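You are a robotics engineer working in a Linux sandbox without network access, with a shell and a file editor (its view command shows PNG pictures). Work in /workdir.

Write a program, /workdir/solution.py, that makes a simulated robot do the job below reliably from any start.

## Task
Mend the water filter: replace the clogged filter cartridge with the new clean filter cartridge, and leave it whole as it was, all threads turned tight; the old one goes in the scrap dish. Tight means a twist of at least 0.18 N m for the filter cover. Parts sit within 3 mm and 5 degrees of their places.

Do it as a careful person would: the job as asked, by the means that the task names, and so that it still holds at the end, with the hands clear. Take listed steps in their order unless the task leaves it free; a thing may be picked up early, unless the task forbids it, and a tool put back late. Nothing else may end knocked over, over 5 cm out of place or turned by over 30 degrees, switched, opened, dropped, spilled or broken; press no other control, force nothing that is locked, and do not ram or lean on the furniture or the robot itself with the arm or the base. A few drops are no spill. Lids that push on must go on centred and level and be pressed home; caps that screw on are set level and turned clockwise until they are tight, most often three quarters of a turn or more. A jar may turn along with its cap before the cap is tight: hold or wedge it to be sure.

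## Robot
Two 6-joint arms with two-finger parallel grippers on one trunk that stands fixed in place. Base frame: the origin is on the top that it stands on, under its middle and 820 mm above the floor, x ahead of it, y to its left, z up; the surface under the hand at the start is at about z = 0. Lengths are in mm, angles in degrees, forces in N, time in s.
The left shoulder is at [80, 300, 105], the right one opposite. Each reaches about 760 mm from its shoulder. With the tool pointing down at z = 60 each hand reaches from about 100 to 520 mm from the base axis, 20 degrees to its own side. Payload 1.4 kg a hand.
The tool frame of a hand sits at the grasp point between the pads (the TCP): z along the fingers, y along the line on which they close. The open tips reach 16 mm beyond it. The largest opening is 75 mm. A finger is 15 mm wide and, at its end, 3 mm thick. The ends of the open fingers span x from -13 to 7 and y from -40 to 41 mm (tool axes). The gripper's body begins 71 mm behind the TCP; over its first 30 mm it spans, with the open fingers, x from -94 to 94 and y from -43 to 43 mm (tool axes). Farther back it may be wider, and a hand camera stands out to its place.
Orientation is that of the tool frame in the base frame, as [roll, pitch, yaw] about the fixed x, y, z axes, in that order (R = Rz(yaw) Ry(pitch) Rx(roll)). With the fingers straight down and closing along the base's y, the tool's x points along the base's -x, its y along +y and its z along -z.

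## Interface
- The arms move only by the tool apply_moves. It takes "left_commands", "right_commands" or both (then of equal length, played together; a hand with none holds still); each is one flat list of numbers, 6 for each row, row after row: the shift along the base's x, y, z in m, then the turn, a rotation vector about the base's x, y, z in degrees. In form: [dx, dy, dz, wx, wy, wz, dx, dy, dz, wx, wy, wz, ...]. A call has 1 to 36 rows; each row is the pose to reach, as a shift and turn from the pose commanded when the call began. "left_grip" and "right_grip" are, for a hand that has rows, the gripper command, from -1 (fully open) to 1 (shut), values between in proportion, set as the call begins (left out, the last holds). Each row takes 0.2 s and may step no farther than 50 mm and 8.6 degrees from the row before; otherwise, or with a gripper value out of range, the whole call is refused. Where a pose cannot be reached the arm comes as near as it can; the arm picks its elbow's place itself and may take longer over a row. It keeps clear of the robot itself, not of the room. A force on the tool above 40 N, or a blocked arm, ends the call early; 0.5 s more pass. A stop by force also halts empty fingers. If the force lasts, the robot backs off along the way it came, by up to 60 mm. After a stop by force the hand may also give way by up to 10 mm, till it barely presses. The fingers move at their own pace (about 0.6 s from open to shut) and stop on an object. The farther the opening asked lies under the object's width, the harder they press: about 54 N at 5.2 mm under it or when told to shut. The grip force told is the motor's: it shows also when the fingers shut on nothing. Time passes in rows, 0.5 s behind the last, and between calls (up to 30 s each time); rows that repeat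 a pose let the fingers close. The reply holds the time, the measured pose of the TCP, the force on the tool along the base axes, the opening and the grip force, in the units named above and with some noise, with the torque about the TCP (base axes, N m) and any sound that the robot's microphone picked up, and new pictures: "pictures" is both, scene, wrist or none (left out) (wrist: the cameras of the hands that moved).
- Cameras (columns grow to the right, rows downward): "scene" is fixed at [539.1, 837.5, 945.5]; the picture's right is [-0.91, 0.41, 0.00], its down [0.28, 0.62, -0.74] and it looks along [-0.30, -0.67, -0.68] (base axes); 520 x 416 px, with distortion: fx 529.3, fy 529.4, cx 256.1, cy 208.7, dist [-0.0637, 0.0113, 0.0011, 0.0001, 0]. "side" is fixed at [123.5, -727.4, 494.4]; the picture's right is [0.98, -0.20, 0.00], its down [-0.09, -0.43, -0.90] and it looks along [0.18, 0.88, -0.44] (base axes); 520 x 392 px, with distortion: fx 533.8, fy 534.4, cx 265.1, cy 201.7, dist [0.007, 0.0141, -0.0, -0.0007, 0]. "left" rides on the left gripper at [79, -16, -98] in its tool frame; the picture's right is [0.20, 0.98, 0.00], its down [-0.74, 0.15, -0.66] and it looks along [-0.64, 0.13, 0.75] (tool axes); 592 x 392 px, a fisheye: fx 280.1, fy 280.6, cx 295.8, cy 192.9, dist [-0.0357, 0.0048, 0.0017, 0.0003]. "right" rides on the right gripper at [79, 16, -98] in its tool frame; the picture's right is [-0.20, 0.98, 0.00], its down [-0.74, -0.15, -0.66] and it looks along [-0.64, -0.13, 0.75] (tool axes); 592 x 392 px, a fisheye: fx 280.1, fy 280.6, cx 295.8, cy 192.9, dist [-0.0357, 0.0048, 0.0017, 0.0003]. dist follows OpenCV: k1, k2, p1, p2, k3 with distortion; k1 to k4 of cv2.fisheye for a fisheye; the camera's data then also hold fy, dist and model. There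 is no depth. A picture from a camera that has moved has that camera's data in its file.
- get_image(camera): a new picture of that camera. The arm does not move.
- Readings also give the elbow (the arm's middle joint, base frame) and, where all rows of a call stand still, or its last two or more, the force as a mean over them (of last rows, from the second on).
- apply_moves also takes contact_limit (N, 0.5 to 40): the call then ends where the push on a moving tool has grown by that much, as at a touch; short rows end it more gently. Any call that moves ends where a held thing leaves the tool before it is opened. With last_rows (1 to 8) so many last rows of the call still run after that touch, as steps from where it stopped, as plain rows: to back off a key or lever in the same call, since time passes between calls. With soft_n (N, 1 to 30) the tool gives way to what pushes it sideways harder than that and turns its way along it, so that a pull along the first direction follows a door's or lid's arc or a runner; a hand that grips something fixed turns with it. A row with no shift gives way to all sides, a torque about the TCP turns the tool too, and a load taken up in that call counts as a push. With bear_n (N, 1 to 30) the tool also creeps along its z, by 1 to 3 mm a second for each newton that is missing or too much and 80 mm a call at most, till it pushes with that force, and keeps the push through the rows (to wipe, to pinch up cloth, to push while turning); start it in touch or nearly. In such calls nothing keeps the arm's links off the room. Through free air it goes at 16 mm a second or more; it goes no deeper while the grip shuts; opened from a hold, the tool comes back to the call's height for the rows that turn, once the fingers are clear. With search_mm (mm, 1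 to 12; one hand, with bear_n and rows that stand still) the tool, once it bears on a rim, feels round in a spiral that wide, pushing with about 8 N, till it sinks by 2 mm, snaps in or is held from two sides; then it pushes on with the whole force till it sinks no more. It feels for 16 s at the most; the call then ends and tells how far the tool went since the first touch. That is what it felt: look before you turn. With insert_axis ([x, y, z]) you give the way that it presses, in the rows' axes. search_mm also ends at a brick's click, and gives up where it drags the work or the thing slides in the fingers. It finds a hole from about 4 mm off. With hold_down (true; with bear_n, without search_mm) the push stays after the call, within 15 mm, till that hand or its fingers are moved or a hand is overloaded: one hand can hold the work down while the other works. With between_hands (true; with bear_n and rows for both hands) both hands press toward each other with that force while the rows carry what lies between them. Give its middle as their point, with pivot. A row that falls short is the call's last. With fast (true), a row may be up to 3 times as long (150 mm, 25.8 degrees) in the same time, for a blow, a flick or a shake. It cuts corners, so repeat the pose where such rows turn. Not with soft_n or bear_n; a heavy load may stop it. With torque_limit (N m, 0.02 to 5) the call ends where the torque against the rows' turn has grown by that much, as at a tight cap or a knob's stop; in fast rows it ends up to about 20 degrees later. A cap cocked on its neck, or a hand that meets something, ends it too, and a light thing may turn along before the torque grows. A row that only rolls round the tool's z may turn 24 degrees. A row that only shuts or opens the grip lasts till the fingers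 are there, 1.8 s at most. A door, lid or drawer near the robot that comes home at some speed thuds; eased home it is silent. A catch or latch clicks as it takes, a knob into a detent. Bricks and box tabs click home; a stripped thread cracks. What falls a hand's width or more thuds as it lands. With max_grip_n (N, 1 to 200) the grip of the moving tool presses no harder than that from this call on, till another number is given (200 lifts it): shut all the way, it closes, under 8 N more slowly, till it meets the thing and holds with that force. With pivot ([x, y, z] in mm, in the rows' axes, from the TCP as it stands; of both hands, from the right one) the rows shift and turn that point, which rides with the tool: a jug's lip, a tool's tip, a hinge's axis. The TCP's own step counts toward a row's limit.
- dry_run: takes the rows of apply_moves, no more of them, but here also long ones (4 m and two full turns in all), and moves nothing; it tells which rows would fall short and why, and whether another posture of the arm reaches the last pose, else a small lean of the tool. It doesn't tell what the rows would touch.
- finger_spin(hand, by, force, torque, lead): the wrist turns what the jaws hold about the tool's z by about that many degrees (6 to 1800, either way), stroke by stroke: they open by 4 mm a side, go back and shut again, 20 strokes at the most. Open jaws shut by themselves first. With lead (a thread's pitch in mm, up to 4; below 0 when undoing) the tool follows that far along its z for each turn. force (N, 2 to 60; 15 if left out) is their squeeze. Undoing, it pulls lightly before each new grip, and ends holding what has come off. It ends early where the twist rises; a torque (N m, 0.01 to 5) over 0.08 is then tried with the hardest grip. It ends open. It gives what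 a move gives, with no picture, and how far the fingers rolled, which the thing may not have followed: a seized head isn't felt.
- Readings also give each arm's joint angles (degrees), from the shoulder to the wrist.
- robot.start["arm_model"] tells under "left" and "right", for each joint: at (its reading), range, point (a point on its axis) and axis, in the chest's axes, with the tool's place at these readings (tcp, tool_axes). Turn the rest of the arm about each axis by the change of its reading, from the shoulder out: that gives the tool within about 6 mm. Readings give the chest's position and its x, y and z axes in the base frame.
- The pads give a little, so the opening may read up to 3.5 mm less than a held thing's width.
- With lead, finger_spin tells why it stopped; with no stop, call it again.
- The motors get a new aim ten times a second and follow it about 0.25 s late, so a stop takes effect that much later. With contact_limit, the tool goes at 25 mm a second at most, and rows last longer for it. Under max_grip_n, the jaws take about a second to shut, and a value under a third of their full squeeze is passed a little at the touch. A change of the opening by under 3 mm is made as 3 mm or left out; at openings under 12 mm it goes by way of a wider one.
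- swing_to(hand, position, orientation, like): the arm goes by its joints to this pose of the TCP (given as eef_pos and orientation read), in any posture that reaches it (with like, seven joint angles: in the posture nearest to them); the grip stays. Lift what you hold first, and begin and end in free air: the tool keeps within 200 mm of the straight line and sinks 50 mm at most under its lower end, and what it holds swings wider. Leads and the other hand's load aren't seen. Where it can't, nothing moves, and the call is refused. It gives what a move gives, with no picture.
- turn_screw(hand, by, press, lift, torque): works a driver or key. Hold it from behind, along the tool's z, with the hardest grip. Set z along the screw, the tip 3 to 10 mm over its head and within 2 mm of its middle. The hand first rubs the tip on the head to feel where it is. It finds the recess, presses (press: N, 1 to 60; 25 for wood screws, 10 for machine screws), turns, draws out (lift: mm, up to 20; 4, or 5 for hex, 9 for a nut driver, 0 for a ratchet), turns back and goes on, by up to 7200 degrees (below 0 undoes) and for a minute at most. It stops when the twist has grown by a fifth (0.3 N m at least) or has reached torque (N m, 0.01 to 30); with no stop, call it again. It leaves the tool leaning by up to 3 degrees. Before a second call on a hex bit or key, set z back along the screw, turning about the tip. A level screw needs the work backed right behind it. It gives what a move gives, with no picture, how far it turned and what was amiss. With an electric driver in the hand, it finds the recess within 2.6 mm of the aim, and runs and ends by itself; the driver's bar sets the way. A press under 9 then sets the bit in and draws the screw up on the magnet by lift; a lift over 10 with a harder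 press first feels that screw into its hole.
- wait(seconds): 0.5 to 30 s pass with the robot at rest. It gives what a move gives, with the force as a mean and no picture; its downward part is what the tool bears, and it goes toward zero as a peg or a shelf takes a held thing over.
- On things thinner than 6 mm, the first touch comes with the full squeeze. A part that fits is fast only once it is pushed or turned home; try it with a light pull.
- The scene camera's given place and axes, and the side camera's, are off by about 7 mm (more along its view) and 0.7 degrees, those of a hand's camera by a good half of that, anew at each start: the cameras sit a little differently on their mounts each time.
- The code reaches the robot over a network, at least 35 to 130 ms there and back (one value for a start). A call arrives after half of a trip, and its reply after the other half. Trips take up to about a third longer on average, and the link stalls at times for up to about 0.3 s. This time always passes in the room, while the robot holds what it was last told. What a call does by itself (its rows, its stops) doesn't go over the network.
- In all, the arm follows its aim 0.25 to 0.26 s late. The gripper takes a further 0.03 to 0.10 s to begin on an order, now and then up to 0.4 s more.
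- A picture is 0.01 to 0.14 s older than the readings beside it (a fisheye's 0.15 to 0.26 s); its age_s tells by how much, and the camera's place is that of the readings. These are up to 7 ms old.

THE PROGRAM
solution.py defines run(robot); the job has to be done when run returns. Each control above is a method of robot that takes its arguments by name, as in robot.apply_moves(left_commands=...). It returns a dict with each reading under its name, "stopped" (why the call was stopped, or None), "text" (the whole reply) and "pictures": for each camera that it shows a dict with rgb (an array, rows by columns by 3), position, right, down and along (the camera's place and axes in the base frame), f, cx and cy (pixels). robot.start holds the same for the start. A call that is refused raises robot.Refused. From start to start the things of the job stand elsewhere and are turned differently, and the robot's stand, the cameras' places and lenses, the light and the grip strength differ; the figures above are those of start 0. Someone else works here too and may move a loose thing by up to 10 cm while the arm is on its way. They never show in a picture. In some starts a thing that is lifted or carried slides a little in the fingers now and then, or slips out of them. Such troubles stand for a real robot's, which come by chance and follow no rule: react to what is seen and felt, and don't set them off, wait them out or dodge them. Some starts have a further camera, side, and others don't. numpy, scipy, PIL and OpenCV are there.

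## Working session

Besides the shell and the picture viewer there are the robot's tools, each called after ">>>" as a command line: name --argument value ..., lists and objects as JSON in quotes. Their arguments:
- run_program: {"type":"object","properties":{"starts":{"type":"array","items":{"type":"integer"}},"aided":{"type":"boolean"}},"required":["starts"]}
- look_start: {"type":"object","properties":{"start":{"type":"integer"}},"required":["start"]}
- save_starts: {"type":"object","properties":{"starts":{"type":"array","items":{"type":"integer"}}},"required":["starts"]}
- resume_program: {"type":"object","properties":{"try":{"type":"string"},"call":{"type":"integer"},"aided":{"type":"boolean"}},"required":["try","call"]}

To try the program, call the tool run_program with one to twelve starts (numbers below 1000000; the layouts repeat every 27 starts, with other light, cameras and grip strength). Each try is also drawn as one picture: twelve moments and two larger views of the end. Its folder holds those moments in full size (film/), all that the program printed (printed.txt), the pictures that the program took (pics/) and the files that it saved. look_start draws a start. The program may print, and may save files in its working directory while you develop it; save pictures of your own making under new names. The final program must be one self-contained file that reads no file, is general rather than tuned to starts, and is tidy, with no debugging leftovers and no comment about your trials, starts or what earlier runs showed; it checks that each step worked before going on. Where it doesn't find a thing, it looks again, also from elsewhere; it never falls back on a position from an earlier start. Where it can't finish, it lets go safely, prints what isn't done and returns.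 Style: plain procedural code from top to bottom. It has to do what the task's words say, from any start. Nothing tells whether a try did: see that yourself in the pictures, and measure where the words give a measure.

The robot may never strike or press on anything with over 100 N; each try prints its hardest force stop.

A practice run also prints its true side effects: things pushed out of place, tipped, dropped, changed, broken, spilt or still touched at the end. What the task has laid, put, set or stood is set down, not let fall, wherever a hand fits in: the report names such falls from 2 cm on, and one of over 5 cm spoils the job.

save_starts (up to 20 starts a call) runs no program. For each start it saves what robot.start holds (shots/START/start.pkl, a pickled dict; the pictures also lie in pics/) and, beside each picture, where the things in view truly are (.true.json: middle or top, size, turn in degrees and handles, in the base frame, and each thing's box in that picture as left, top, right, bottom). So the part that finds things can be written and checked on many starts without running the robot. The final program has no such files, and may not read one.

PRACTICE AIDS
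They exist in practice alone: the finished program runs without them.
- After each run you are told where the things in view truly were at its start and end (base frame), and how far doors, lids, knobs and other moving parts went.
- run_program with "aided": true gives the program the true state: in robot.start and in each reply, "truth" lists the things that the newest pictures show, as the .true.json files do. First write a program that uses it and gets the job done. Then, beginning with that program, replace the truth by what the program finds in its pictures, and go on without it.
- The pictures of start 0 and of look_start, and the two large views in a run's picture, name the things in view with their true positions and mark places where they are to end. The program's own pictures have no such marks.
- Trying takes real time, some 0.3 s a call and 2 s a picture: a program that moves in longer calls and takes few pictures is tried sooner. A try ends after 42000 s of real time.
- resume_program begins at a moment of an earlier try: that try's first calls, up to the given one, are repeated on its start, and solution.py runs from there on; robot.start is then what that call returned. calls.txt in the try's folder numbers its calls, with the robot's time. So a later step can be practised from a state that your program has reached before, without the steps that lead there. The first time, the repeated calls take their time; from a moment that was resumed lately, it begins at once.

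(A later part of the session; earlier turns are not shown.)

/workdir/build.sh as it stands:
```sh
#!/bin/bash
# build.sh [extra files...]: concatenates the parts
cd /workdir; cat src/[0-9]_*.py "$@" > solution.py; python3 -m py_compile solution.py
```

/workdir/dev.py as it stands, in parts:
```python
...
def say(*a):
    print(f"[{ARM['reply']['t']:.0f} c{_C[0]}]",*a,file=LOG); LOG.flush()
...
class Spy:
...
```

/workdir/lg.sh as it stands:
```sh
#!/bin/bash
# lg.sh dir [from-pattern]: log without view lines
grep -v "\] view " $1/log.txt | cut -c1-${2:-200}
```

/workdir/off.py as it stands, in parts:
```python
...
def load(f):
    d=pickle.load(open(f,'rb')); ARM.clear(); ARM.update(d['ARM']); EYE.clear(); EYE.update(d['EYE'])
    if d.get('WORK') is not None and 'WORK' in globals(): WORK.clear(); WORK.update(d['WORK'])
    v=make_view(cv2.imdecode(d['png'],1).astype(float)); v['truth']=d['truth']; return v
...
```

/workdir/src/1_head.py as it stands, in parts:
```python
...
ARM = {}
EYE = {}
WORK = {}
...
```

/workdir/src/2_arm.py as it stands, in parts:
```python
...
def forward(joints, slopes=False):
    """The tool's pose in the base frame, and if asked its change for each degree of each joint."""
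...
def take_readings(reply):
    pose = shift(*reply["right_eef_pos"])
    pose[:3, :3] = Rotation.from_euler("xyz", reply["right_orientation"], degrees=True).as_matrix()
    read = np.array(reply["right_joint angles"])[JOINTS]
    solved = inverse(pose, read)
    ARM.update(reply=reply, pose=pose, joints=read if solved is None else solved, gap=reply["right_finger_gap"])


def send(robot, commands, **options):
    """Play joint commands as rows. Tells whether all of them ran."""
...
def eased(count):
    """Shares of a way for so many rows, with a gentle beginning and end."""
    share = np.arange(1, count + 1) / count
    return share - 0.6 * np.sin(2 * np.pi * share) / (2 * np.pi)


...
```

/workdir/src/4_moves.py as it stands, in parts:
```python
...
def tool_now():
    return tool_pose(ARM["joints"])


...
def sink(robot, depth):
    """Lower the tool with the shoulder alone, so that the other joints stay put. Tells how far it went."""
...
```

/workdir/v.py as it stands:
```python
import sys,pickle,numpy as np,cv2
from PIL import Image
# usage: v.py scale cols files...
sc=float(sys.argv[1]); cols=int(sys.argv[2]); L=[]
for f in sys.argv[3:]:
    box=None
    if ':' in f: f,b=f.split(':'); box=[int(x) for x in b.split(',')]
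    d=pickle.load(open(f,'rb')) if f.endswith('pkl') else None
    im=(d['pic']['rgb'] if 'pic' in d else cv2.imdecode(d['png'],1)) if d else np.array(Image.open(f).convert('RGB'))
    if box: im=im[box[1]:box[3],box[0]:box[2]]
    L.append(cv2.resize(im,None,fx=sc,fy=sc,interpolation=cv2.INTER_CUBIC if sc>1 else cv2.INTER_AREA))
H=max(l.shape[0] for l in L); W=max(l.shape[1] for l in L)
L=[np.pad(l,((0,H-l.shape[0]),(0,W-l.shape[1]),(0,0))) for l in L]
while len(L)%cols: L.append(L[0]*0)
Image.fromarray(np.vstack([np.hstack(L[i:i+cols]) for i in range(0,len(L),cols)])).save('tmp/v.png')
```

```bash
cd /workdir; d=$(ls -d runs/* | tail -1); ./lg.sh $d
```

```text
[0 c1] TXT apply_moves left joints allow a turn about the tool's z of: [100.0, -150.0]
[28 c18] calibrated 3 [-0.4  -0.35  0.12 -0.11 -0.77 -0.8  -0.69 -2.8   1.71  0.21  0.36 -0.26]
[48 c28] stroke [-0.23  0.37 49.48] [-0.34 -0.04 -0.28] 0.68 ring [0.13 0.53] 0.56 gap 62.6 turned 159.3 [-0.18, 0.1, -0.07] [-0.3, 1.1, 6.4] [-2.35 -0.54 98.22]
[68 c35] stroke [-0.09  0.49 50.74] [ -0.18   0.25 159.48] 0.68 ring [-0.02 -0.08] 0.69 gap 62.6 turned 159.1 [-0.05, -0.18, -0.12] [-0.4, 0.1, 3.7] [-0.83 -0.92 98.1 ]
[88 c42] stroke [-0.43  0.3  51.94] [ -0.26   0.02 -41.91] 0.74 ring [0.41 0.21] 0.7 gap 62.8 turned 159.4 [-0.06, -0.21, -0.06] [-1.3, 1.3, 2.2] [-1.68 -0.16 97.76]
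[108 c49] stroke [-0.51  0.54 53.44] [ -0.12   0.04 116.65] 0.68 ring [ 0.12 -0.35] 0.65 gap 63.0 turned 159.1 [0.02, -0.23, -0.09] [0.2, 0.6, 2.4] [-1.11 -0.67 99.03]
[128 c56] stroke [-0.56  0.42 54.75] [ -0.21  -0.07 -83.71] 0.65 ring [ 0.44 -0.27] 0.83 gap 63.2 turned 159.1 [0.03, -0.26, -0.06] [-0.8, -0.4, 2.2] [-0.81 -0.78 99.58]
[148 c63] stroke [-0.37  0.39 56.03] [-0.2   0.02 74.68] 0.69 ring [ 0.4 -0.1] 0.74 gap 63.2 turned 159.4 [0.01, -0.23, -0.03] [-0.3, 0.0, 1.7] [ -1.11  -0.69 100.95]
[168 c70] stroke [-0.24  0.24 57.65] [  -0.07   -0.68 -125.75] 0.73 ring [ 0.25 -0.35] 0.74 gap 63.2 turned 159.4 [0.05, -0.23, -0.02] [-0.7, -0.6, 2.9] [ -0.76  -1.87 102.34]
[188 c77] stroke [ 0.05 -0.23 58.51] [-0.54 -0.07 33.8 ] 0.71 ring [ 0.57 -0.11] 0.78 gap 63.2 turned 159.4 [0.0, -0.18, -0.06] [-0.1, 0.8, 2.7] [ -0.64  -2.   102.4 ]
[200 c85] spot_part cover -> [ 0.5 -0.4 58. ]r[ 0. -0. 13.]
[206 c90] check_hold -> 0.43 cover in hand [ 5.9  0.  41.9] world [-0.4 -0.2 57.8]r[ 0. -0. 13.]
[206 c90] pick_up cover -> None
[213 c95] check_hold -> 0.69 cover in hand [ 5.4 -0.1 40.7] world [ 22.2 102.9  37.5]r[  0.  -1. -20.]
[215 c96] release [ 19.15 101.91  13.04] (20, 100, 12.0) [0.3, 2.1, 5.1]
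[219 c100] spot_part cover -> [ 19.7 101.2  12. ]r[ -0.  -0. -19.]
[219 c100] let_go -> None
[225 c105] spot_part gasket -> [-0.1 -0.6 99. ]r[ 0. -0. -0.]
[233 c112] check_hold -> 0.74 gasket in hand [-2.1  0.1 18.1] world [ 0.  -0.2 98.9]r[ 0. -0. -0.]
[233 c112] pick_up gasket -> None
[240 c117] check_hold -> 0.97 gasket in hand [-2.8 -0.  18.8] world [-23.1 -99.2  40.8]r[  1.  -1. -53.]
[243 c118] release [ -24.82 -100.01   10.96] (-25, -100, 12.0) [-0.9, 1.3, 3.2]
[246 c122] spot_part gasket -> [-25.8 -99.9  12. ]r[0. 0. 0.]
[246 c122] let_go -> None
[255 c128] spot_part strainer -> [-0.5 -0.8 90. ]r[ 0.  0. -0.]
[261 c134] check_hold -> 0.86 strainer in hand [ 2.7 -0.  19.1] world [-0.5 -1.2 90.4]r[0. 0. 0.]
[261 c134] pick_up strainer -> None
[269 c139] check_hold -> 1.00 strainer in hand [ 3.1  0.1 18.4] world [-58.2  86.1  37.7]r[ -0.   1. -44.]
[271 c140] release [-58.54  90.95  12.66] (-60, 85, 12.0) [-0.3, 0.9, 5.1]
[275 c144] spot_part strainer -> [-58.1  91.3  12. ]r[-0.  0. -0.]
[275 c144] let_go -> None
[284 c150] spot_part old cartridge -> [-0.4 -0.7 30. ]r[ 0. -0. -0.]
[290 c155] check_hold -> 0.53 old cartridge in hand [34.1 -0.1 52.8] world [-0.7 -0.8 30. ]r[ 0. -1. -0.]
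[290 c155] pick_up old cartridge -> None
[299 c160] BOARD True (np.int64(33), 80)
[299 c160] check_hold -> 0.74 old cartridge in hand [32.5 -0.3 54.1] world [-47.7 254.6  20.1]r[-1.  1. 24.]
[300 c161] release [-46.33 260.49  15.59] (np.float64(-48.0), np.float64(257.0), 16.0) [2.2, 4.4, 2.4]
[304 c165] BOARD True (np.int64(35), 91)
[304 c165] spot_part old cartridge -> None
[304 c165] let_go -> None
[320 c176] spot_part new cartridge -> [  50.  -108.7   12. ]r[ 0. -1.  0.]
[326 c181] check_hold -> 0.82 new cartridge in hand [ 5.3 -0.1 59.7] world [  50.4 -109.1   11.9]r[ 0. -1. -0.]
[326 c181] pick_up new cartridge -> None
[333 c186] check_hold -> 0.82 new cartridge in hand [ 5.3 -0.1 59.8] world [ 0.2  1.3 68.1]r[ 0. -0. 22.]
[333 c186] miss [-0.27  1.52 -0.9 ]
[338 c190] check_hold -> 0.82 new cartridge in hand [ 5.3 -0.1 59.8] world [ 0.5 -0.  68.2]r[-0. -0. 22.]
[338 c190] miss [ 0.01  0.17 -0.84]
[340 c191] sunk 13.71781065127638 of 38.164105481805095 [-1.9, -2.2, -1.2]
[343 c194] rests [-0.06 -0.14 30.64] 30.0 [0.3, 1.1, 7.2]
[343 c194] release [-0.06 -0.14 30.64] (0, 0, 30.0) [0.3, 1.1, 7.2]
[348 c198] spot_part new cartridge -> [-0.3 -0.7 30. ]r[ 0. -0. -0.]
[348 c198] let_go -> None
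[349 c200] spot_part new cartridge -> [-0.3 -0.7 30. ]r[ 0. -0. -0.]
[357 c206] spot_part strainer -> [-58.2  91.   12. ]r[ 0.  0. -0.]
[365 c213] check_hold -> 0.99 strainer in hand [ 3.  -0.1 22.1] world [-57.9  90.9  11.5]r[ 0.  0. -0.]
[365 c213] pick_up strainer -> None
[373 c218] check_hold -> 0.96 strainer in hand [ 3.1 -0.1 21.9] world [  0.8   1.3 107.6]r[-0.  0. 44.]
[373 c218] miss [ 1.15  1.95 -3.43]
[384 c226] check_hold -> 0.97 strainer in hand [ 3.2 -0.  21.9] world [ -1.1  -0.5 108.7]r[-0.  0. 44.]
[384 c226] miss [-0.8   0.21 -2.29]
[400 c236] check_hold -> 0.95 strainer in hand [ 3.2 -0.  21.8] world [ -0.7  -2.5 108.9]r[-1.  0. 44.]
[400 c236] miss [-0.31 -1.82 -2.15]
[412 c244] check_hold -> 0.95 strainer in hand [ 3.2 -0.  21.8] world [ -1.   -2.2 108.9]r[-1.  1. 44.]
[412 c244] miss [-0.67 -1.46 -2.09]
[428 c253] sunk 8.306985496308442 of 18.905842373431824 [-1.0, -1.0, 1.2]
```

```bash
cd /workdir && grep "\] view " runs/015_start0/log.txt | awk 'NR>=15' | sed -E 's/ (clean|clogged|housing|scrap dish|gasket):\[[^]]*\]t[0-9]+//g' | cut -c1-150; ls runs/015_start0/w*.pkl | tail -1; python3 v.py 0.75 3 $(ls runs/015_start0/w*.pkl | sed -n '26,29p') $(ls runs/015_start0/w*.pkl | tail -2)
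```

```text
[206 c90] view 14 by pick_up tool [ -1.1  -0.2 100.3] gap 62.3 cover:[303, -88, 97]t0
[213 c95] view 15 by stand_down tool [ 20.8 102.4  79.6] gap 62.3 mesh strainer:[303, -89, 95]t0 cover:[334, 12, 76]t0
[219 c100] view 16 by let_go tool [ 18.8 101.5 108.7] gap 75.0 mesh strainer:[303, -89, 95]t0 cover:[332, 10, 51]t0
[225 c105] view 17 by find_part tool [ -0.3   1.5 131.4] gap 39.1 mesh strainer:[303, -89, 95]t0 cover:[332, 10, 51]t0
[233 c112] view 18 by pick_up tool [ -2.5  -2.2 116.8] gap 24.2 mesh strainer:[303, -89, 95]t0 cover:[332, 10, 51]t0
[240 c117] view 19 by stand_down tool [-27.9 -97.9  58.2] gap 24.2 mesh strainer:[303, -89, 95]t0 cover:[332, 10, 51]t0
[246 c122] view 20 by let_go tool [-29.1 -96.   50.2] gap 39.3 mesh strainer:[303, -89, 95]t0 cover:[332, 10, 51]t0
[255 c128] view 21 by find_part tool [ -0.   -1.1 132.9] gap 56.4 mesh strainer:[303, -89, 95]t0 cover:[332, 10, 51]t0
[261 c134] view 22 by pick_up tool [  0.1  -0.3 109.3] gap 41.2 mesh strainer:[303, -89, 95]t0 cover:[332, 10, 51]t0
[269 c139] view 23 by stand_down tool [-58.8  87.2  58. ] gap 41.2 mesh strainer:[253, 1, 42]t0 cover:[332, 10, 51]t0
[275 c144] view 24 by let_go tool [-58.8  88.4  45.5] gap 56.1 mesh strainer:[253, 6, 17]t0 cover:[332, 10, 51]t0
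[284 c150] view 25 by find_part tool [ -2.5  -2.1 130.9] gap 56.1 mesh strainer:[253, 6, 17]t0 cover:[331, 69, 51]t0
[290 c155] view 26 by pick_up tool [-2.9 -2.6 92.8] gap 40.9 mesh strainer:[253, 6, 17]t0 cover:[331, 69, 51]t0
[299 c160] view 27 by stand_down tool [-49.8 253.4  88.3] gap 40.9 cover:[331, 69, 51]t0
[304 c165] view 28 by let_go tool [-45.8 257.6 120.4] gap 55.9 cover:[331, 69, 51]t0
[310 c168] view 29 by run tool [  1.3  -0.2 124.7] gap 55.9 mesh strainer:[253, 6, 17]t0 cover:[331, 69, 51]t0
[313 c171] view 30 by run tool [ 60.2  49.9 132.6] gap 55.9 mesh strainer:[253, 6, 17]t0 cover:[331, 69, 51]t0
[320 c176] view 31 by find_part tool [  50.2 -108.1  111.1] gap 55.9 mesh strainer:[253, 6, 17]t0 cover:[331, 69, 51]t0
[326 c181] view 32 by pick_up tool [  49.8 -108.1   72. ] gap 40.9 mesh strainer:[253, 6, 17]t0 cover:[331, 69, 51]t0
[333 c186] view 33 by set_into tool [  1.1   0.3 127.9] gap 40.9 mesh strainer:[253, 6, 17]t0 cover:[331, 69, 51]t0
[338 c190] view 34 by set_into tool [  0.7  -0.9 128. ] gap 40.9 mesh strainer:[253, 6, 17]t0 cover:[331, 69, 51]t0
[341 c193] view 35 by set_into tool [  0.9   1.5 114.5] gap 40.9 mesh strainer:[253, 6, 17]t0 cover:[331, 69, 51]t0
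[348 c198] view 36 by let_go tool [  1.9   1.1 133.2] gap 55.9 mesh strainer:[253, 6, 17]t0 cover:[331, 69, 51]t0
[349 c200] view 37 by run tool [  2.    1.7 132.9] gap 55.9 mesh strainer:[253, 6, 17]t0 cover:[331, 69, 51]t0
[357 c206] view 38 by find_part tool [-58.9  87.8  55. ] gap 55.9 mesh strainer:[253, 6, 17]t0 cover:[331, 69, 51]t0
[365 c213] view 39 by pick_up tool [-57.7  90.9  34.3] gap 40.9 mesh strainer:[253, 6, 17]t0 cover:[331, 69, 51]t0
[373 c218] view 40 by set_into tool [  2.1   1.6 129. ] gap 40.9 mesh strainer:[305, -87, 112]t0 cover:[331, 69, 51]t0
[384 c226] view 41 by set_into tool [  0.2  -0.4 130.7] gap 40.9 mesh strainer:[303, -89, 113]t0 cover:[331, 69, 51]t0
[400 c236] view 42 by set_into tool [  0.1  -1.3 130.9] gap 40.9 mesh strainer:[303, -91, 113]t1 cover:[331, 69, 51]t0
[412 c244] view 43 by set_into tool [ -0.2  -1.1 131. ] gap 40.9 mesh strainer:[303, -90, 113]t1 cover:[331, 69, 51]t0
[430 c255] view 44 by set_into tool [  0.1  -0.1 122.6] gap 40.9 mesh strainer:[303, -90, 105]t1 cover:[331, 69, 51]t0
runs/015_start0/w044.pkl
```

View /workdir/tmp/v.png

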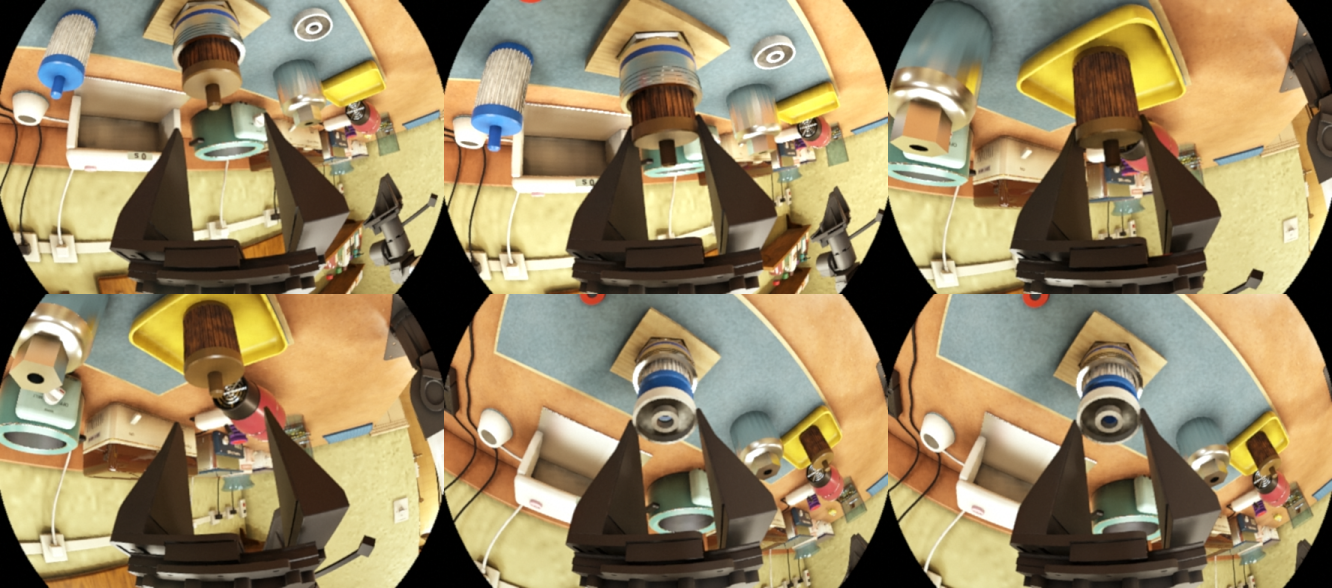

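```bash
cd /workdir && cat >> dev.py <<'EOF'
_follow=follow
def follow(robot,path,free=True,**o):
    q0=ARM['joints'].copy(); r=_follow(robot,path,free,**o); e=ARM['joints']-path[-1]
    say('  follow',len(path),'free' if free else 'PRESS','d',(path[-1]-q0).round(0),'e',e,'mm',(forward(ARM['joints'])-forward(path[-1]))[:3,3].round(1),'bias',ARM['bias']); return r
def restore(robot,f):
    d=pickle.load(open(f,'rb')); ARM.update(d['ARM']); EYE.update(d['EYE']); WORK.update(d['WORK']); ARM['reply']={'t':0}; take_readings(robot.wait(seconds=0.5))
EOF
sed -i 's/grep -v "\\] view " /grep -v "\\] view \\|  follow" /' lg.sh
cat > e4.py <<'EOF'
def run(robot):
    robot=Spy(robot); restore(robot,'/workdir/runs/015_start0/w040.pkl')
    say(ARM['band'],ARM['bias'],ARM['joints'])
    sink(robot,-8); T=tool_now(); say(T[:3,3])
    rng=np.random.default_rng(0); m=np.array([0,0,0,1,1,0.])
    for label,back,sh in (('4row1.2',1.2,(0.25,.5,.75,1)),('1row0.5',0.5,(1,)),('2row0.5',0.5,(.5,1)),('8row0.5',0.5,np.arange(1,9)/8),('ease',1.2,eased(8))):
        E=[]
        q0=ARM['joints'].copy()
        for k in range(6):
            q=ARM['joints'].copy(); q[3:5]=q0[3:5]+rng.uniform(-.3,.3,2)
            a=q+ARM['bias']-m*(ARM['band']+back); b=q+ARM['bias']+m*ARM['band']
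            send(robot,[a]*2+[a+s*(b-a) for s in sh]); e1=ARM['joints']-q; take_readings(robot.wait(seconds=0.5)); E.append(np.r_[e1[3:5],ARM['joints']-q])
        E=np.array(E); say(label,'J4',E[:,5],'J5',E[:,6],'creep',abs(E[:,:2]-E[:,5:7]).max().round(2),'others',abs(E[:,[2,3,4,7]]).max(0))
    for j in range(6):
        out=[]; u=np.eye(6)[j]
        for side in (1,-1):
            q=ARM['joints'].copy(); o=[]
            for s in np.arange(0,1.21,0.15):
                send(robot,[q+ARM['bias']+u*side*(ARM['band']*0.7+s)]); o.append((ARM['joints']-q)[j]*side)
            out.append(np.array(o))
        say('steps',j,*out)
EOF
./build.sh dev.py e4.py
```

```text
(no output)
```

>>> resume_program --try "015_start0" --call 218 --aided true

```text
start 0: the program ran to its end; ended at 548 s after 170 calls; force stops 0; side effects: filter strainer is still touched; picture: runs/016_start0/film.png
truly, at the start (base frame, mm): clean filter cartridge middle [344.0, -200.0, 50.0], turned -95.0 degrees; filter cover middle [303.0, -89.0, 88.0], turned -95.0 degrees; filter scrap top [284.0, 186.0, 16.0], turned -95.0 degrees; hair dryer switch middle [391.0, 376.0, 48.0], turned to -0.0 degrees (shut 0.0, open 50.0); hair dryer middle [371.0, 344.0, 36.0], turned -95.0 degrees; roller heater switch middle [482.0, 244.0, 28.0], turned to -0.0 degrees (shut 0.0, open 50.0); curling wand cord middle [517.0, -347.0, 49.0]; roller heater lid middle [558.0, 313.0, 102.0], turned to -0.0 degrees (shut 0.0, open 95.0); hot roller middle [404.0, 432.0, 30.0], turned 85.0 degrees; toothbrush charger middle [531.0, -302.0, 17.0], turned -95.0 degrees; rechargeable cell middle [351.0, -418.0, 8.0], turned -75.0 degrees; nail lamp button middle [537.0, -177.0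, 109.0], slid to -0.0 (shut 0.0, open 3.0); scrap dish middle [284.0, 186.0, 22.0], turned -95.0 degrees; roller heater middle [559.0, 313.0, 35.0], turned -95.0 degrees; sprung minus contact middle [474.0, -438.0, 24.0], slid to -0.0 (shut 0.0, open 4.0); battery charger middle [487.0, -439.0, 14.0], turned -95.0 degrees
truly, at the end (base frame, mm): clean filter cartridge middle [303.0, -89.0, 68.0], turned -74.0 degrees; mesh strainer middle [299.0, -90.0, 121.0], turned -87.0 degrees; filter gasket middle [269.0, -186.0, 15.0], turned -138.0 degrees; filter cover middle [331.0, 69.0, 51.0], turned 64.0 degrees; clogged filter cartridge middle [280.0, 173.0, 54.0], turned -68.0 degrees; filter scrap top [284.0, 186.0, 16.0], turned -95.0 degrees; water filter housing middle [304.0, -89.0, 38.0], turned -92.0 degrees; water filter work board middle [305.0, -16.0, 15.0], turned -95.0 degrees; hair dryer middle [371.0, 344.0, 36.0], turned -95.0 degrees; hair dryer switch middle [391.0, 376.0, 48.0], turned to -0.0 degrees (shut 0.0, open 50.0); hot roller middle [404.0, 432.0, 30.0], turned 85.0 degrees; nail lamp button middle [537.0, -177.0, 109.0], slid to -0.0 (shut 0.0, open 3.0); wax heat dial middle [442.0, 97.0, 40.0], turned to 0.0 degrees (shut 0.0, open 140.0); nail lamp middle [522.0, -120.0, 53.0], turned -95.0 degrees; cleaner start button middle [485.0, 515.0, 25.0], slid to -0.0 (shut 0.0, open 3.0); scrap dish middle [284.0, 186.0, 22.0], turned -95.0 degrees
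truly, parts that move: hair dryer switch turns from 0 (shut) to 50 (open) degrees: -0 at the start, -0 to -0 on the way, -0 at the end; roller heater switch turns from 0 (shut) to 50 (open) degrees: -0 at the start, -0 to -0 on the way, -0 at the end; roller heater lid turns from 0 (shut) to 95 (open) degrees: -0 at the start, -0 to -0 on the way, -0 at the end; nail lamp button slides from 0 (shut) to 3 (open) mm: -0 at the start, -0 to -0 on the way, -0 at the end; sprung minus contact slides from 0 (shut) to 4 (open) mm: -0 at the start, -0 to -0 on the way, -0 at the end; curling wand switch turns from 0 (shut) to 50 (open) degrees: -0 at the start, -0 to -0 on the way, -0 at the end; cleaner start button slides from 0 (shut) to 3 (open) mm: -0 at the start, -0 to -0 on the way, -0 at the end; ultrasonic cleaner lid turns from 0 (shut) to 100 (open) degrees: -0 at the start, -0 to -0 on the way, -0 at the end
```

```bash
cd /workdir; d=$(ls -d runs/* | tail -1); ./lg.sh $d
```

```text
[374 c1] [0.41 0.59 0.89 0.95 0.88 0.66] [-0.03 -0.51 -0.2   0.03 -0.12 -0.07] [40.9  16.63 83.62 74.67 90.48  0.89]
[376 c2] [  1.82   1.18 135.21]
[393 c14] 4row1.2 J4 [ 0.15 -0.21  0.13  0.05  0.28  0.35] J5 [-0.07 -0.01 -0.05  0.07  0.13 -0.01] creep 0.37 others [0.06 0.08 0.07 0.06]
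[406 c26] 1row0.5 J4 [0.09 0.19 0.26 0.41 0.14 0.15] J5 [ 0.08 -0.11 -0.04  0.15 -0.07 -0.09] creep 0.31 others [0.08 0.09 0.1  0.07]
[421 c38] 2row0.5 J4 [0.14 0.15 0.08 0.19 0.24 0.09] J5 [ 0.06 -0.29 -0.09  0.06  0.07 -0.09] creep 0.22 others [0.04 0.07 0.09 0.08]
[442 c50] 8row0.5 J4 [0.03 0.21 0.32 0.45 0.38 0.13] J5 [-0.13 -0.22 -0.19 -0.11  0.16 -0.17] creep 0.11 others [0.1  0.07 0.12 0.04]
[464 c62] ease J4 [ 0.23 -0.13  0.02  0.21  0.48 -0.01] J5 [ 0.1   0.15 -0.14  0.01  0.02  0.08] creep 0.46 others [0.06 0.09 0.17 0.05]
[478 c80] steps 0 [0.2  0.08 0.3  0.33 0.47 0.6  0.72 0.77 0.79] [0.27 0.29 0.31 0.39 0.68 0.77 0.81 1.09 1.15]
[492 c98] steps 1 [0.01 0.02 0.01 0.03 0.02 0.1  0.11 0.12 0.12] [0.09 0.11 0.11 0.1  0.12 0.12 0.12 0.59 0.58]
[506 c116] steps 2 [0.07 0.1  0.19 0.43 0.45 0.84 0.87 0.87 1.2 ] [0.05 0.08 0.05 0.35 0.45 0.47 1.06 1.06 1.04]
[520 c134] steps 3 [-0.01 -0.01 -0.02  0.58  0.58  0.59  0.58  0.58  1.16] [-0.02  0.17  0.17  0.24  0.46  0.44  0.66  0.66  0.65]
[534 c152] steps 4 [0.1 0.1 0.2 0.2 0.2 0.2 0.7 0.8 0.8] [0.3 0.3 0.3 0.4 0.4 0.5 0.5 1.  1. ]
[548 c170] steps 5 [ 0.08 -0.01 -0.01  0.29  0.3   0.48  0.7   0.8   0.8 ] [0.1  0.1  0.1  0.55 0.62 0.62 0.71 1.1  1.1 ]
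```

```bash
cd /workdir && ls && cat build.sh && cat src/1_head.py src/2_arm.py
```

```text
__pycache__
an1.py
an2.py
an3.py
an4.py
an5.py
an6.py
build.sh
cal.py
dev.py
e1.py
e2.py
e3.py
e4.py
kin.py
lg.sh
lib0.py
mont.py
off.py
pics
plot.py
runs
shots
solution.py
src
start0
t1.py
t2.py
t3.py
tmp
v.py
vis0.py
#!/bin/bash
# build.sh [extra files...]: concatenates the parts
cd /workdir; cat src/[0-9]_*.py "$@" > solution.py; python3 -m py_compile solution.py
"""Replace the cartridge of the water filter with the right hand.

The cover is unscrewed and stood aside, the gasket and the strainer are taken off the old cartridge, the cartridges are
swapped, and everything goes back in the reverse order. All places come from the hand's camera.

Lengths are in mm and angles in degrees. Poses are 4 x 4 matrices. Unless said otherwise they are given in the board's
frame: origin on the table under the filter's axis, z up, y along the board towards the end that carries the dish.
"""
import cv2
import numpy as np
from numpy.linalg import inv, norm
from scipy.ndimage import gaussian_filter1d, map_coordinates
from scipy.spatial.transform import Rotation

# The work board: mat (x from, x to, y from, y to), socket block (half x, half y, top) and pegs (x, y, radius, top).
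MAT = (-99.2, 88.8, -197.9, 340.7)
MAT_Z = 12.0
BLOCK = (39.3, 43.3, 22.7)
PEGS = ((-25.1, -163.8, 15.0, 29.0), (-77.3, -93.5, 9.0, 29.0))
DISH_HALF, DISH_FLOOR, DISH_TOP = 55.0, 16.0, 32.0

# The filter: heights on its axis, the thread, and the cover's knob.
HOUSING_RADIUS, HOUSING_TOP = 29.0, 64.0
SEAT_Z, SHUT_Z, THREAD_PITCH, THREAD_LENGTH = 30.0, 49.0, 3.0, 9.0
KNOB_RADIUS, KNOB_HEIGHT = 18.5, 18.0

# The parts, each with its origin in the middle of its underside. The camera goes by the colour of the face at the height
# face, by rims (radius, below 0 for a hole's, height, which half shows) and by walls (radius, from, to). The fingers take a part with their
# tips at the height tips, over a length depth, leaning by pitch.
CARTRIDGE = dict(radius=21.0, height=76.0, face=60.0, hollow=0.0, tips=42.0, depth=18.0, force=30,
                 rims=((20.7, 59.7, "both"), (20.7, 52.5, "near"), (4.3, 76.0, "far"), (20.8, 0.0, "near")),
                 walls=((4.5, 61.0, 75.0), (20.5, 2.0, 50.0)))
PARTS = {
    "cover": dict(radius=32.0, height=78.0, face=56.0, hollow=0.0, colour="not_mat", tips=30.0, depth=20.0, force=200,
                  pitch=10, rims=((-5.0, 78.0, "both"), (32.0, 0.0, "near")), walls=((32.0, 2.0, 50.0),)),
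    "gasket": dict(radius=12.5, height=5.0, face=5.0, hollow=6.5, colour="red", tips=0.0, depth=4.0, force=6, pitch=5,
                   rims=((12.5, 5.0, "far"), (12.5, 0.0, "near"), (-5.5, 5.0, "near")), walls=()),
    "strainer": dict(radius=21.0, height=9.0, face=7.0, hollow=17.0, colour="white", tips=2.0, depth=6.0, force=15,
                     pitch=5, walls=(),
                     rims=((21.2, 9.0, "far"), (21.2, 0.0, "near"), (-19.0, 9.0, "near"), (-5.3, 9.0, "near"))),
    "old cartridge": dict(CARTRIDGE, colour="tan", pitch=35),
    "new cartridge": dict(CARTRIDGE, colour="blue", pitch=5),
    "housing": dict(colour="blue", rims=((29.0, 39.3, "near"), (-29.0, 43.0, "near")), walls=()),
}

# The gripper: how far the fingertips lie beyond the TCP, and the widest opening.
TIP = 16.0
FULL_GAP = 75.0
JOINTS = [0, 1, 3, 4, 5, 6]
FINGERS = (((7, -20, -43), (7, -14.7, -31), (7, -6, -2), (7, -2.7, 14.5), (7, 0, 15), (-4.5, 0, 15), (-20, 0, -3),
            (-34.7, 0, -22), (-44, 0, -37), (-55, -10, -71), (7, -30, -71)),
           ((7, 30, -71), (-50, 10, -71), (-37, 0, -40), (-26.4, 0, -25.3), (-16.3, 0, -3.4), (-3.2, 0, 13.7),
            (7, 0, 14.5), (7, 2.5, 14.7), (7, 5.8, -2.9), (7, 11, -20), (7, 20, -43)))

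# Turns of the hand away from its easiest direction, in the order of choice, and places to look over the board from.
YAW_CHOICES = (0, 20, -20, 40, -40, 60, -60, 80, -80)
STATIONS = ((-10, -100), (-10, 110), (-70, 200), (60, 20), (-90, -40))

ARM = {}
EYE = {}
WORK = {}


class Trouble(Exception):
    """A step did not work and could not be put right."""


# ---------------------------------------------------------------- poses

def shift(x=0.0, y=0.0, z=0.0):
    pose = np.eye(4)
    pose[:3, 3] = x, y, z
    return pose


def turn(x=0.0, y=0.0, z=0.0):
    pose = np.eye(4)
    pose[:3, :3] = cv2.Rodrigues(np.radians(np.array([x, y, z], float)))[0]
    return pose


def twist(six):
    return shift(*six[:3]) @ turn(*six[3:6])


def rotation_vector(matrix):
    return Rotation.from_matrix(matrix[:3, :3]).as_rotvec(degrees=True)


def carry_points(pose, points):
    return np.asarray(points, float) @ pose[:3, :3].T + pose[:3, 3]


def blend(first, last, share):
    """The pose that lies this share of the way from first to last."""
    pose = turn(*share * rotation_vector(last[:3, :3] @ first[:3, :3].T)) @ first
    pose[:3, 3] = first[:3, 3] + share * (last[:3, 3] - first[:3, 3])
    return pose


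def lean_of(pose):
    return np.degrees(np.arccos(np.clip(pose[2, 2], -1, 1)))


def wrap(angle, period=360.0):
    return (angle + period / 2) % period - period / 2


# ---------------------------------------------------------------- the arm, in its own readings

def set_up_arm(robot):
    model = robot.start["arm_model"]["right"]
    chest = np.array(robot.start["chest position"])
    axes = np.array(model["axis"])[JOINTS]
    left, _, right = np.linalg.svd(np.array(model["tool_axes"]).T)
    tool = shift(*(np.array(model["tcp"]) + chest))
    tool[:3, :3] = left @ right
    ARM.clear()
    ARM.update(at=np.array(model["at"])[JOINTS], range=np.array(model["range"])[JOINTS], tool=tool,
               axes=axes / norm(axes, axis=1)[:, None], points=np.array(model["point"])[JOINTS] + chest,
               band=np.array([0.35, 1.1, 0.85, 0.75, 0.8, 0.7]), bias=np.zeros(6))
    take_readings(robot.start)
    ARM["command"] = ARM["joints"].copy()


def forward(joints, slopes=False):
    """The tool's pose in the base frame, and if asked its change for each degree of each joint."""
    pose, axes, points = np.eye(4), [], []
    for axis, point, angle in zip(ARM["axes"], ARM["points"], joints - ARM["at"]):
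        axes.append(pose[:3, :3] @ axis)
        points.append(pose[:3, :3] @ point + pose[:3, 3])
        link = turn(*axis * angle)
        link[:3, 3] = point - link[:3, :3] @ point
        pose = pose @ link
    pose = pose @ ARM["tool"]
    if not slopes:
        return pose
    return pose, np.vstack([np.radians(np.cross(axes, pose[:3, 3] - np.array(points))).T, np.array(axes).T])


def inverse(pose, joints):
    """The joint angles near the given ones that bring the tool to a pose of the base frame, or None."""
    joints = np.array(joints, float)
    for _ in range(40):
        now, slopes = forward(joints, True)
        error = np.r_[pose[:3, 3] - now[:3, 3], rotation_vector(pose[:3, :3] @ now[:3, :3].T)]
        if norm(error) < 0.005:
            return joints
        step = np.linalg.solve(slopes.T @ slopes + 1e-4 * np.eye(6), slopes.T @ error)
        joints += step * min(1.0, 20.0 / np.abs(step).max())
    return None


def take_readings(reply):
    pose = shift(*reply["right_eef_pos"])
    pose[:3, :3] = Rotation.from_euler("xyz", reply["right_orientation"], degrees=True).as_matrix()
    read = np.array(reply["right_joint angles"])[JOINTS]
    solved = inverse(pose, read)
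    ARM.update(reply=reply, pose=pose, joints=read if solved is None else solved, gap=reply["right_finger_gap"])


def send(robot, commands, **options):
    """Play joint commands as rows. Tells whether all of them ran."""
    steps = [ARM["command"]]
    for command in commands:
        last = steps[-1]
        first, second = forward(last), forward(command)
        spin = rotation_vector(inv(first) @ second)
        count = int(max(norm(second[:3, 3] - first[:3, 3]) / 45, norm(spin) / 8)) + 1
        steps += [last + (command - last) * (k + 1) / count for k in range(count)]
    steps = steps[1:]
    while steps:
        origin, rows = forward(ARM["command"]), []
        for command in steps[:36]:
            pose = forward(command)
            spin = rotation_vector(pose[:3, :3] @ origin[:3, :3].T)
            if norm(spin) > 170:
                break
            rows.append(np.r_[(pose[:3, 3] - origin[:3, 3]) / 1000, spin])
        reply = robot.apply_moves(right_commands=np.ravel(rows).tolist(), **options)
        take_readings(reply)
        ARM["command"], steps = np.array(steps[len(rows) - 1]), steps[len(rows):]
        if reply["stopped"] or "out of reach" in reply["text"]:
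            ARM["command"] = ARM["joints"] + ARM["bias"]
            return False
    return True


def follow(robot, path, free=True, **options):
    """Run the joints through a path, each led by as much as its friction holds it back."""
    track = np.vstack([ARM["joints"], path])
    travel = np.diff(track, axis=0)
    ahead = travel + np.vstack([travel[1:], travel[-1:]])
    side = np.clip(ahead / 0.1, -1, 1)
    if len(side) > 3:
        side[-2:] = np.clip((track[-1] - track[-5]) / 0.2, -1, 1)
    done = send(robot, track[1:] + ARM["bias"] + side * ARM["band"], **options)
    if done and free and len(side) > 3:
        slid = np.abs(track[-1] - track[-5]) > 0.6
        ARM["bias"] += 0.5 * slid * (track[-1] - ARM["joints"])
    return done


def eased(count):
    """Shares of a way for so many rows, with a gentle beginning and end."""
    share = np.arange(1, count + 1) / count
    return share - 0.6 * np.sin(2 * np.pi * share) / (2 * np.pi)


def measure_friction(robot):
    """Swing every joint a little up and down, in free air, to learn how far it trails its command."""
    middle, lags = ARM["joints"] + ARM["bias"] - [0, 1, 1, 3, 0, 0], []
    for side in (-1, 1, -1, 1):
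        first, last = ARM["command"], middle + side * 2.2
        send(robot, [first + share * (last - first) for share in eased(6)])
        lags.append(ARM["command"] - ARM["joints"])
    up, down = (lags[1] + lags[3]) / 2, lags[2]
    ARM["band"] = np.clip((up - down) / 2, 0.1, 2.0)
    ARM["bias"] = (up + down) / 2


def set_gap(robot, gap, force=200):
    """Move the fingers, with the joints slack in the middle of their friction, and wait till they stand."""
    rest = ARM["joints"] + ARM["bias"]
    send(robot, [rest] * 3, right_grip=float(np.clip(1 - 2 * gap / FULL_GAP, -1, 1)), max_grip_n=force)
    for _ in range(8):
        before = ARM["gap"]
        if abs(before - gap) < 1:
            break
        take_readings(robot.wait(seconds=0.5))
        if abs(ARM["gap"] - before) < 0.3:
            break
```

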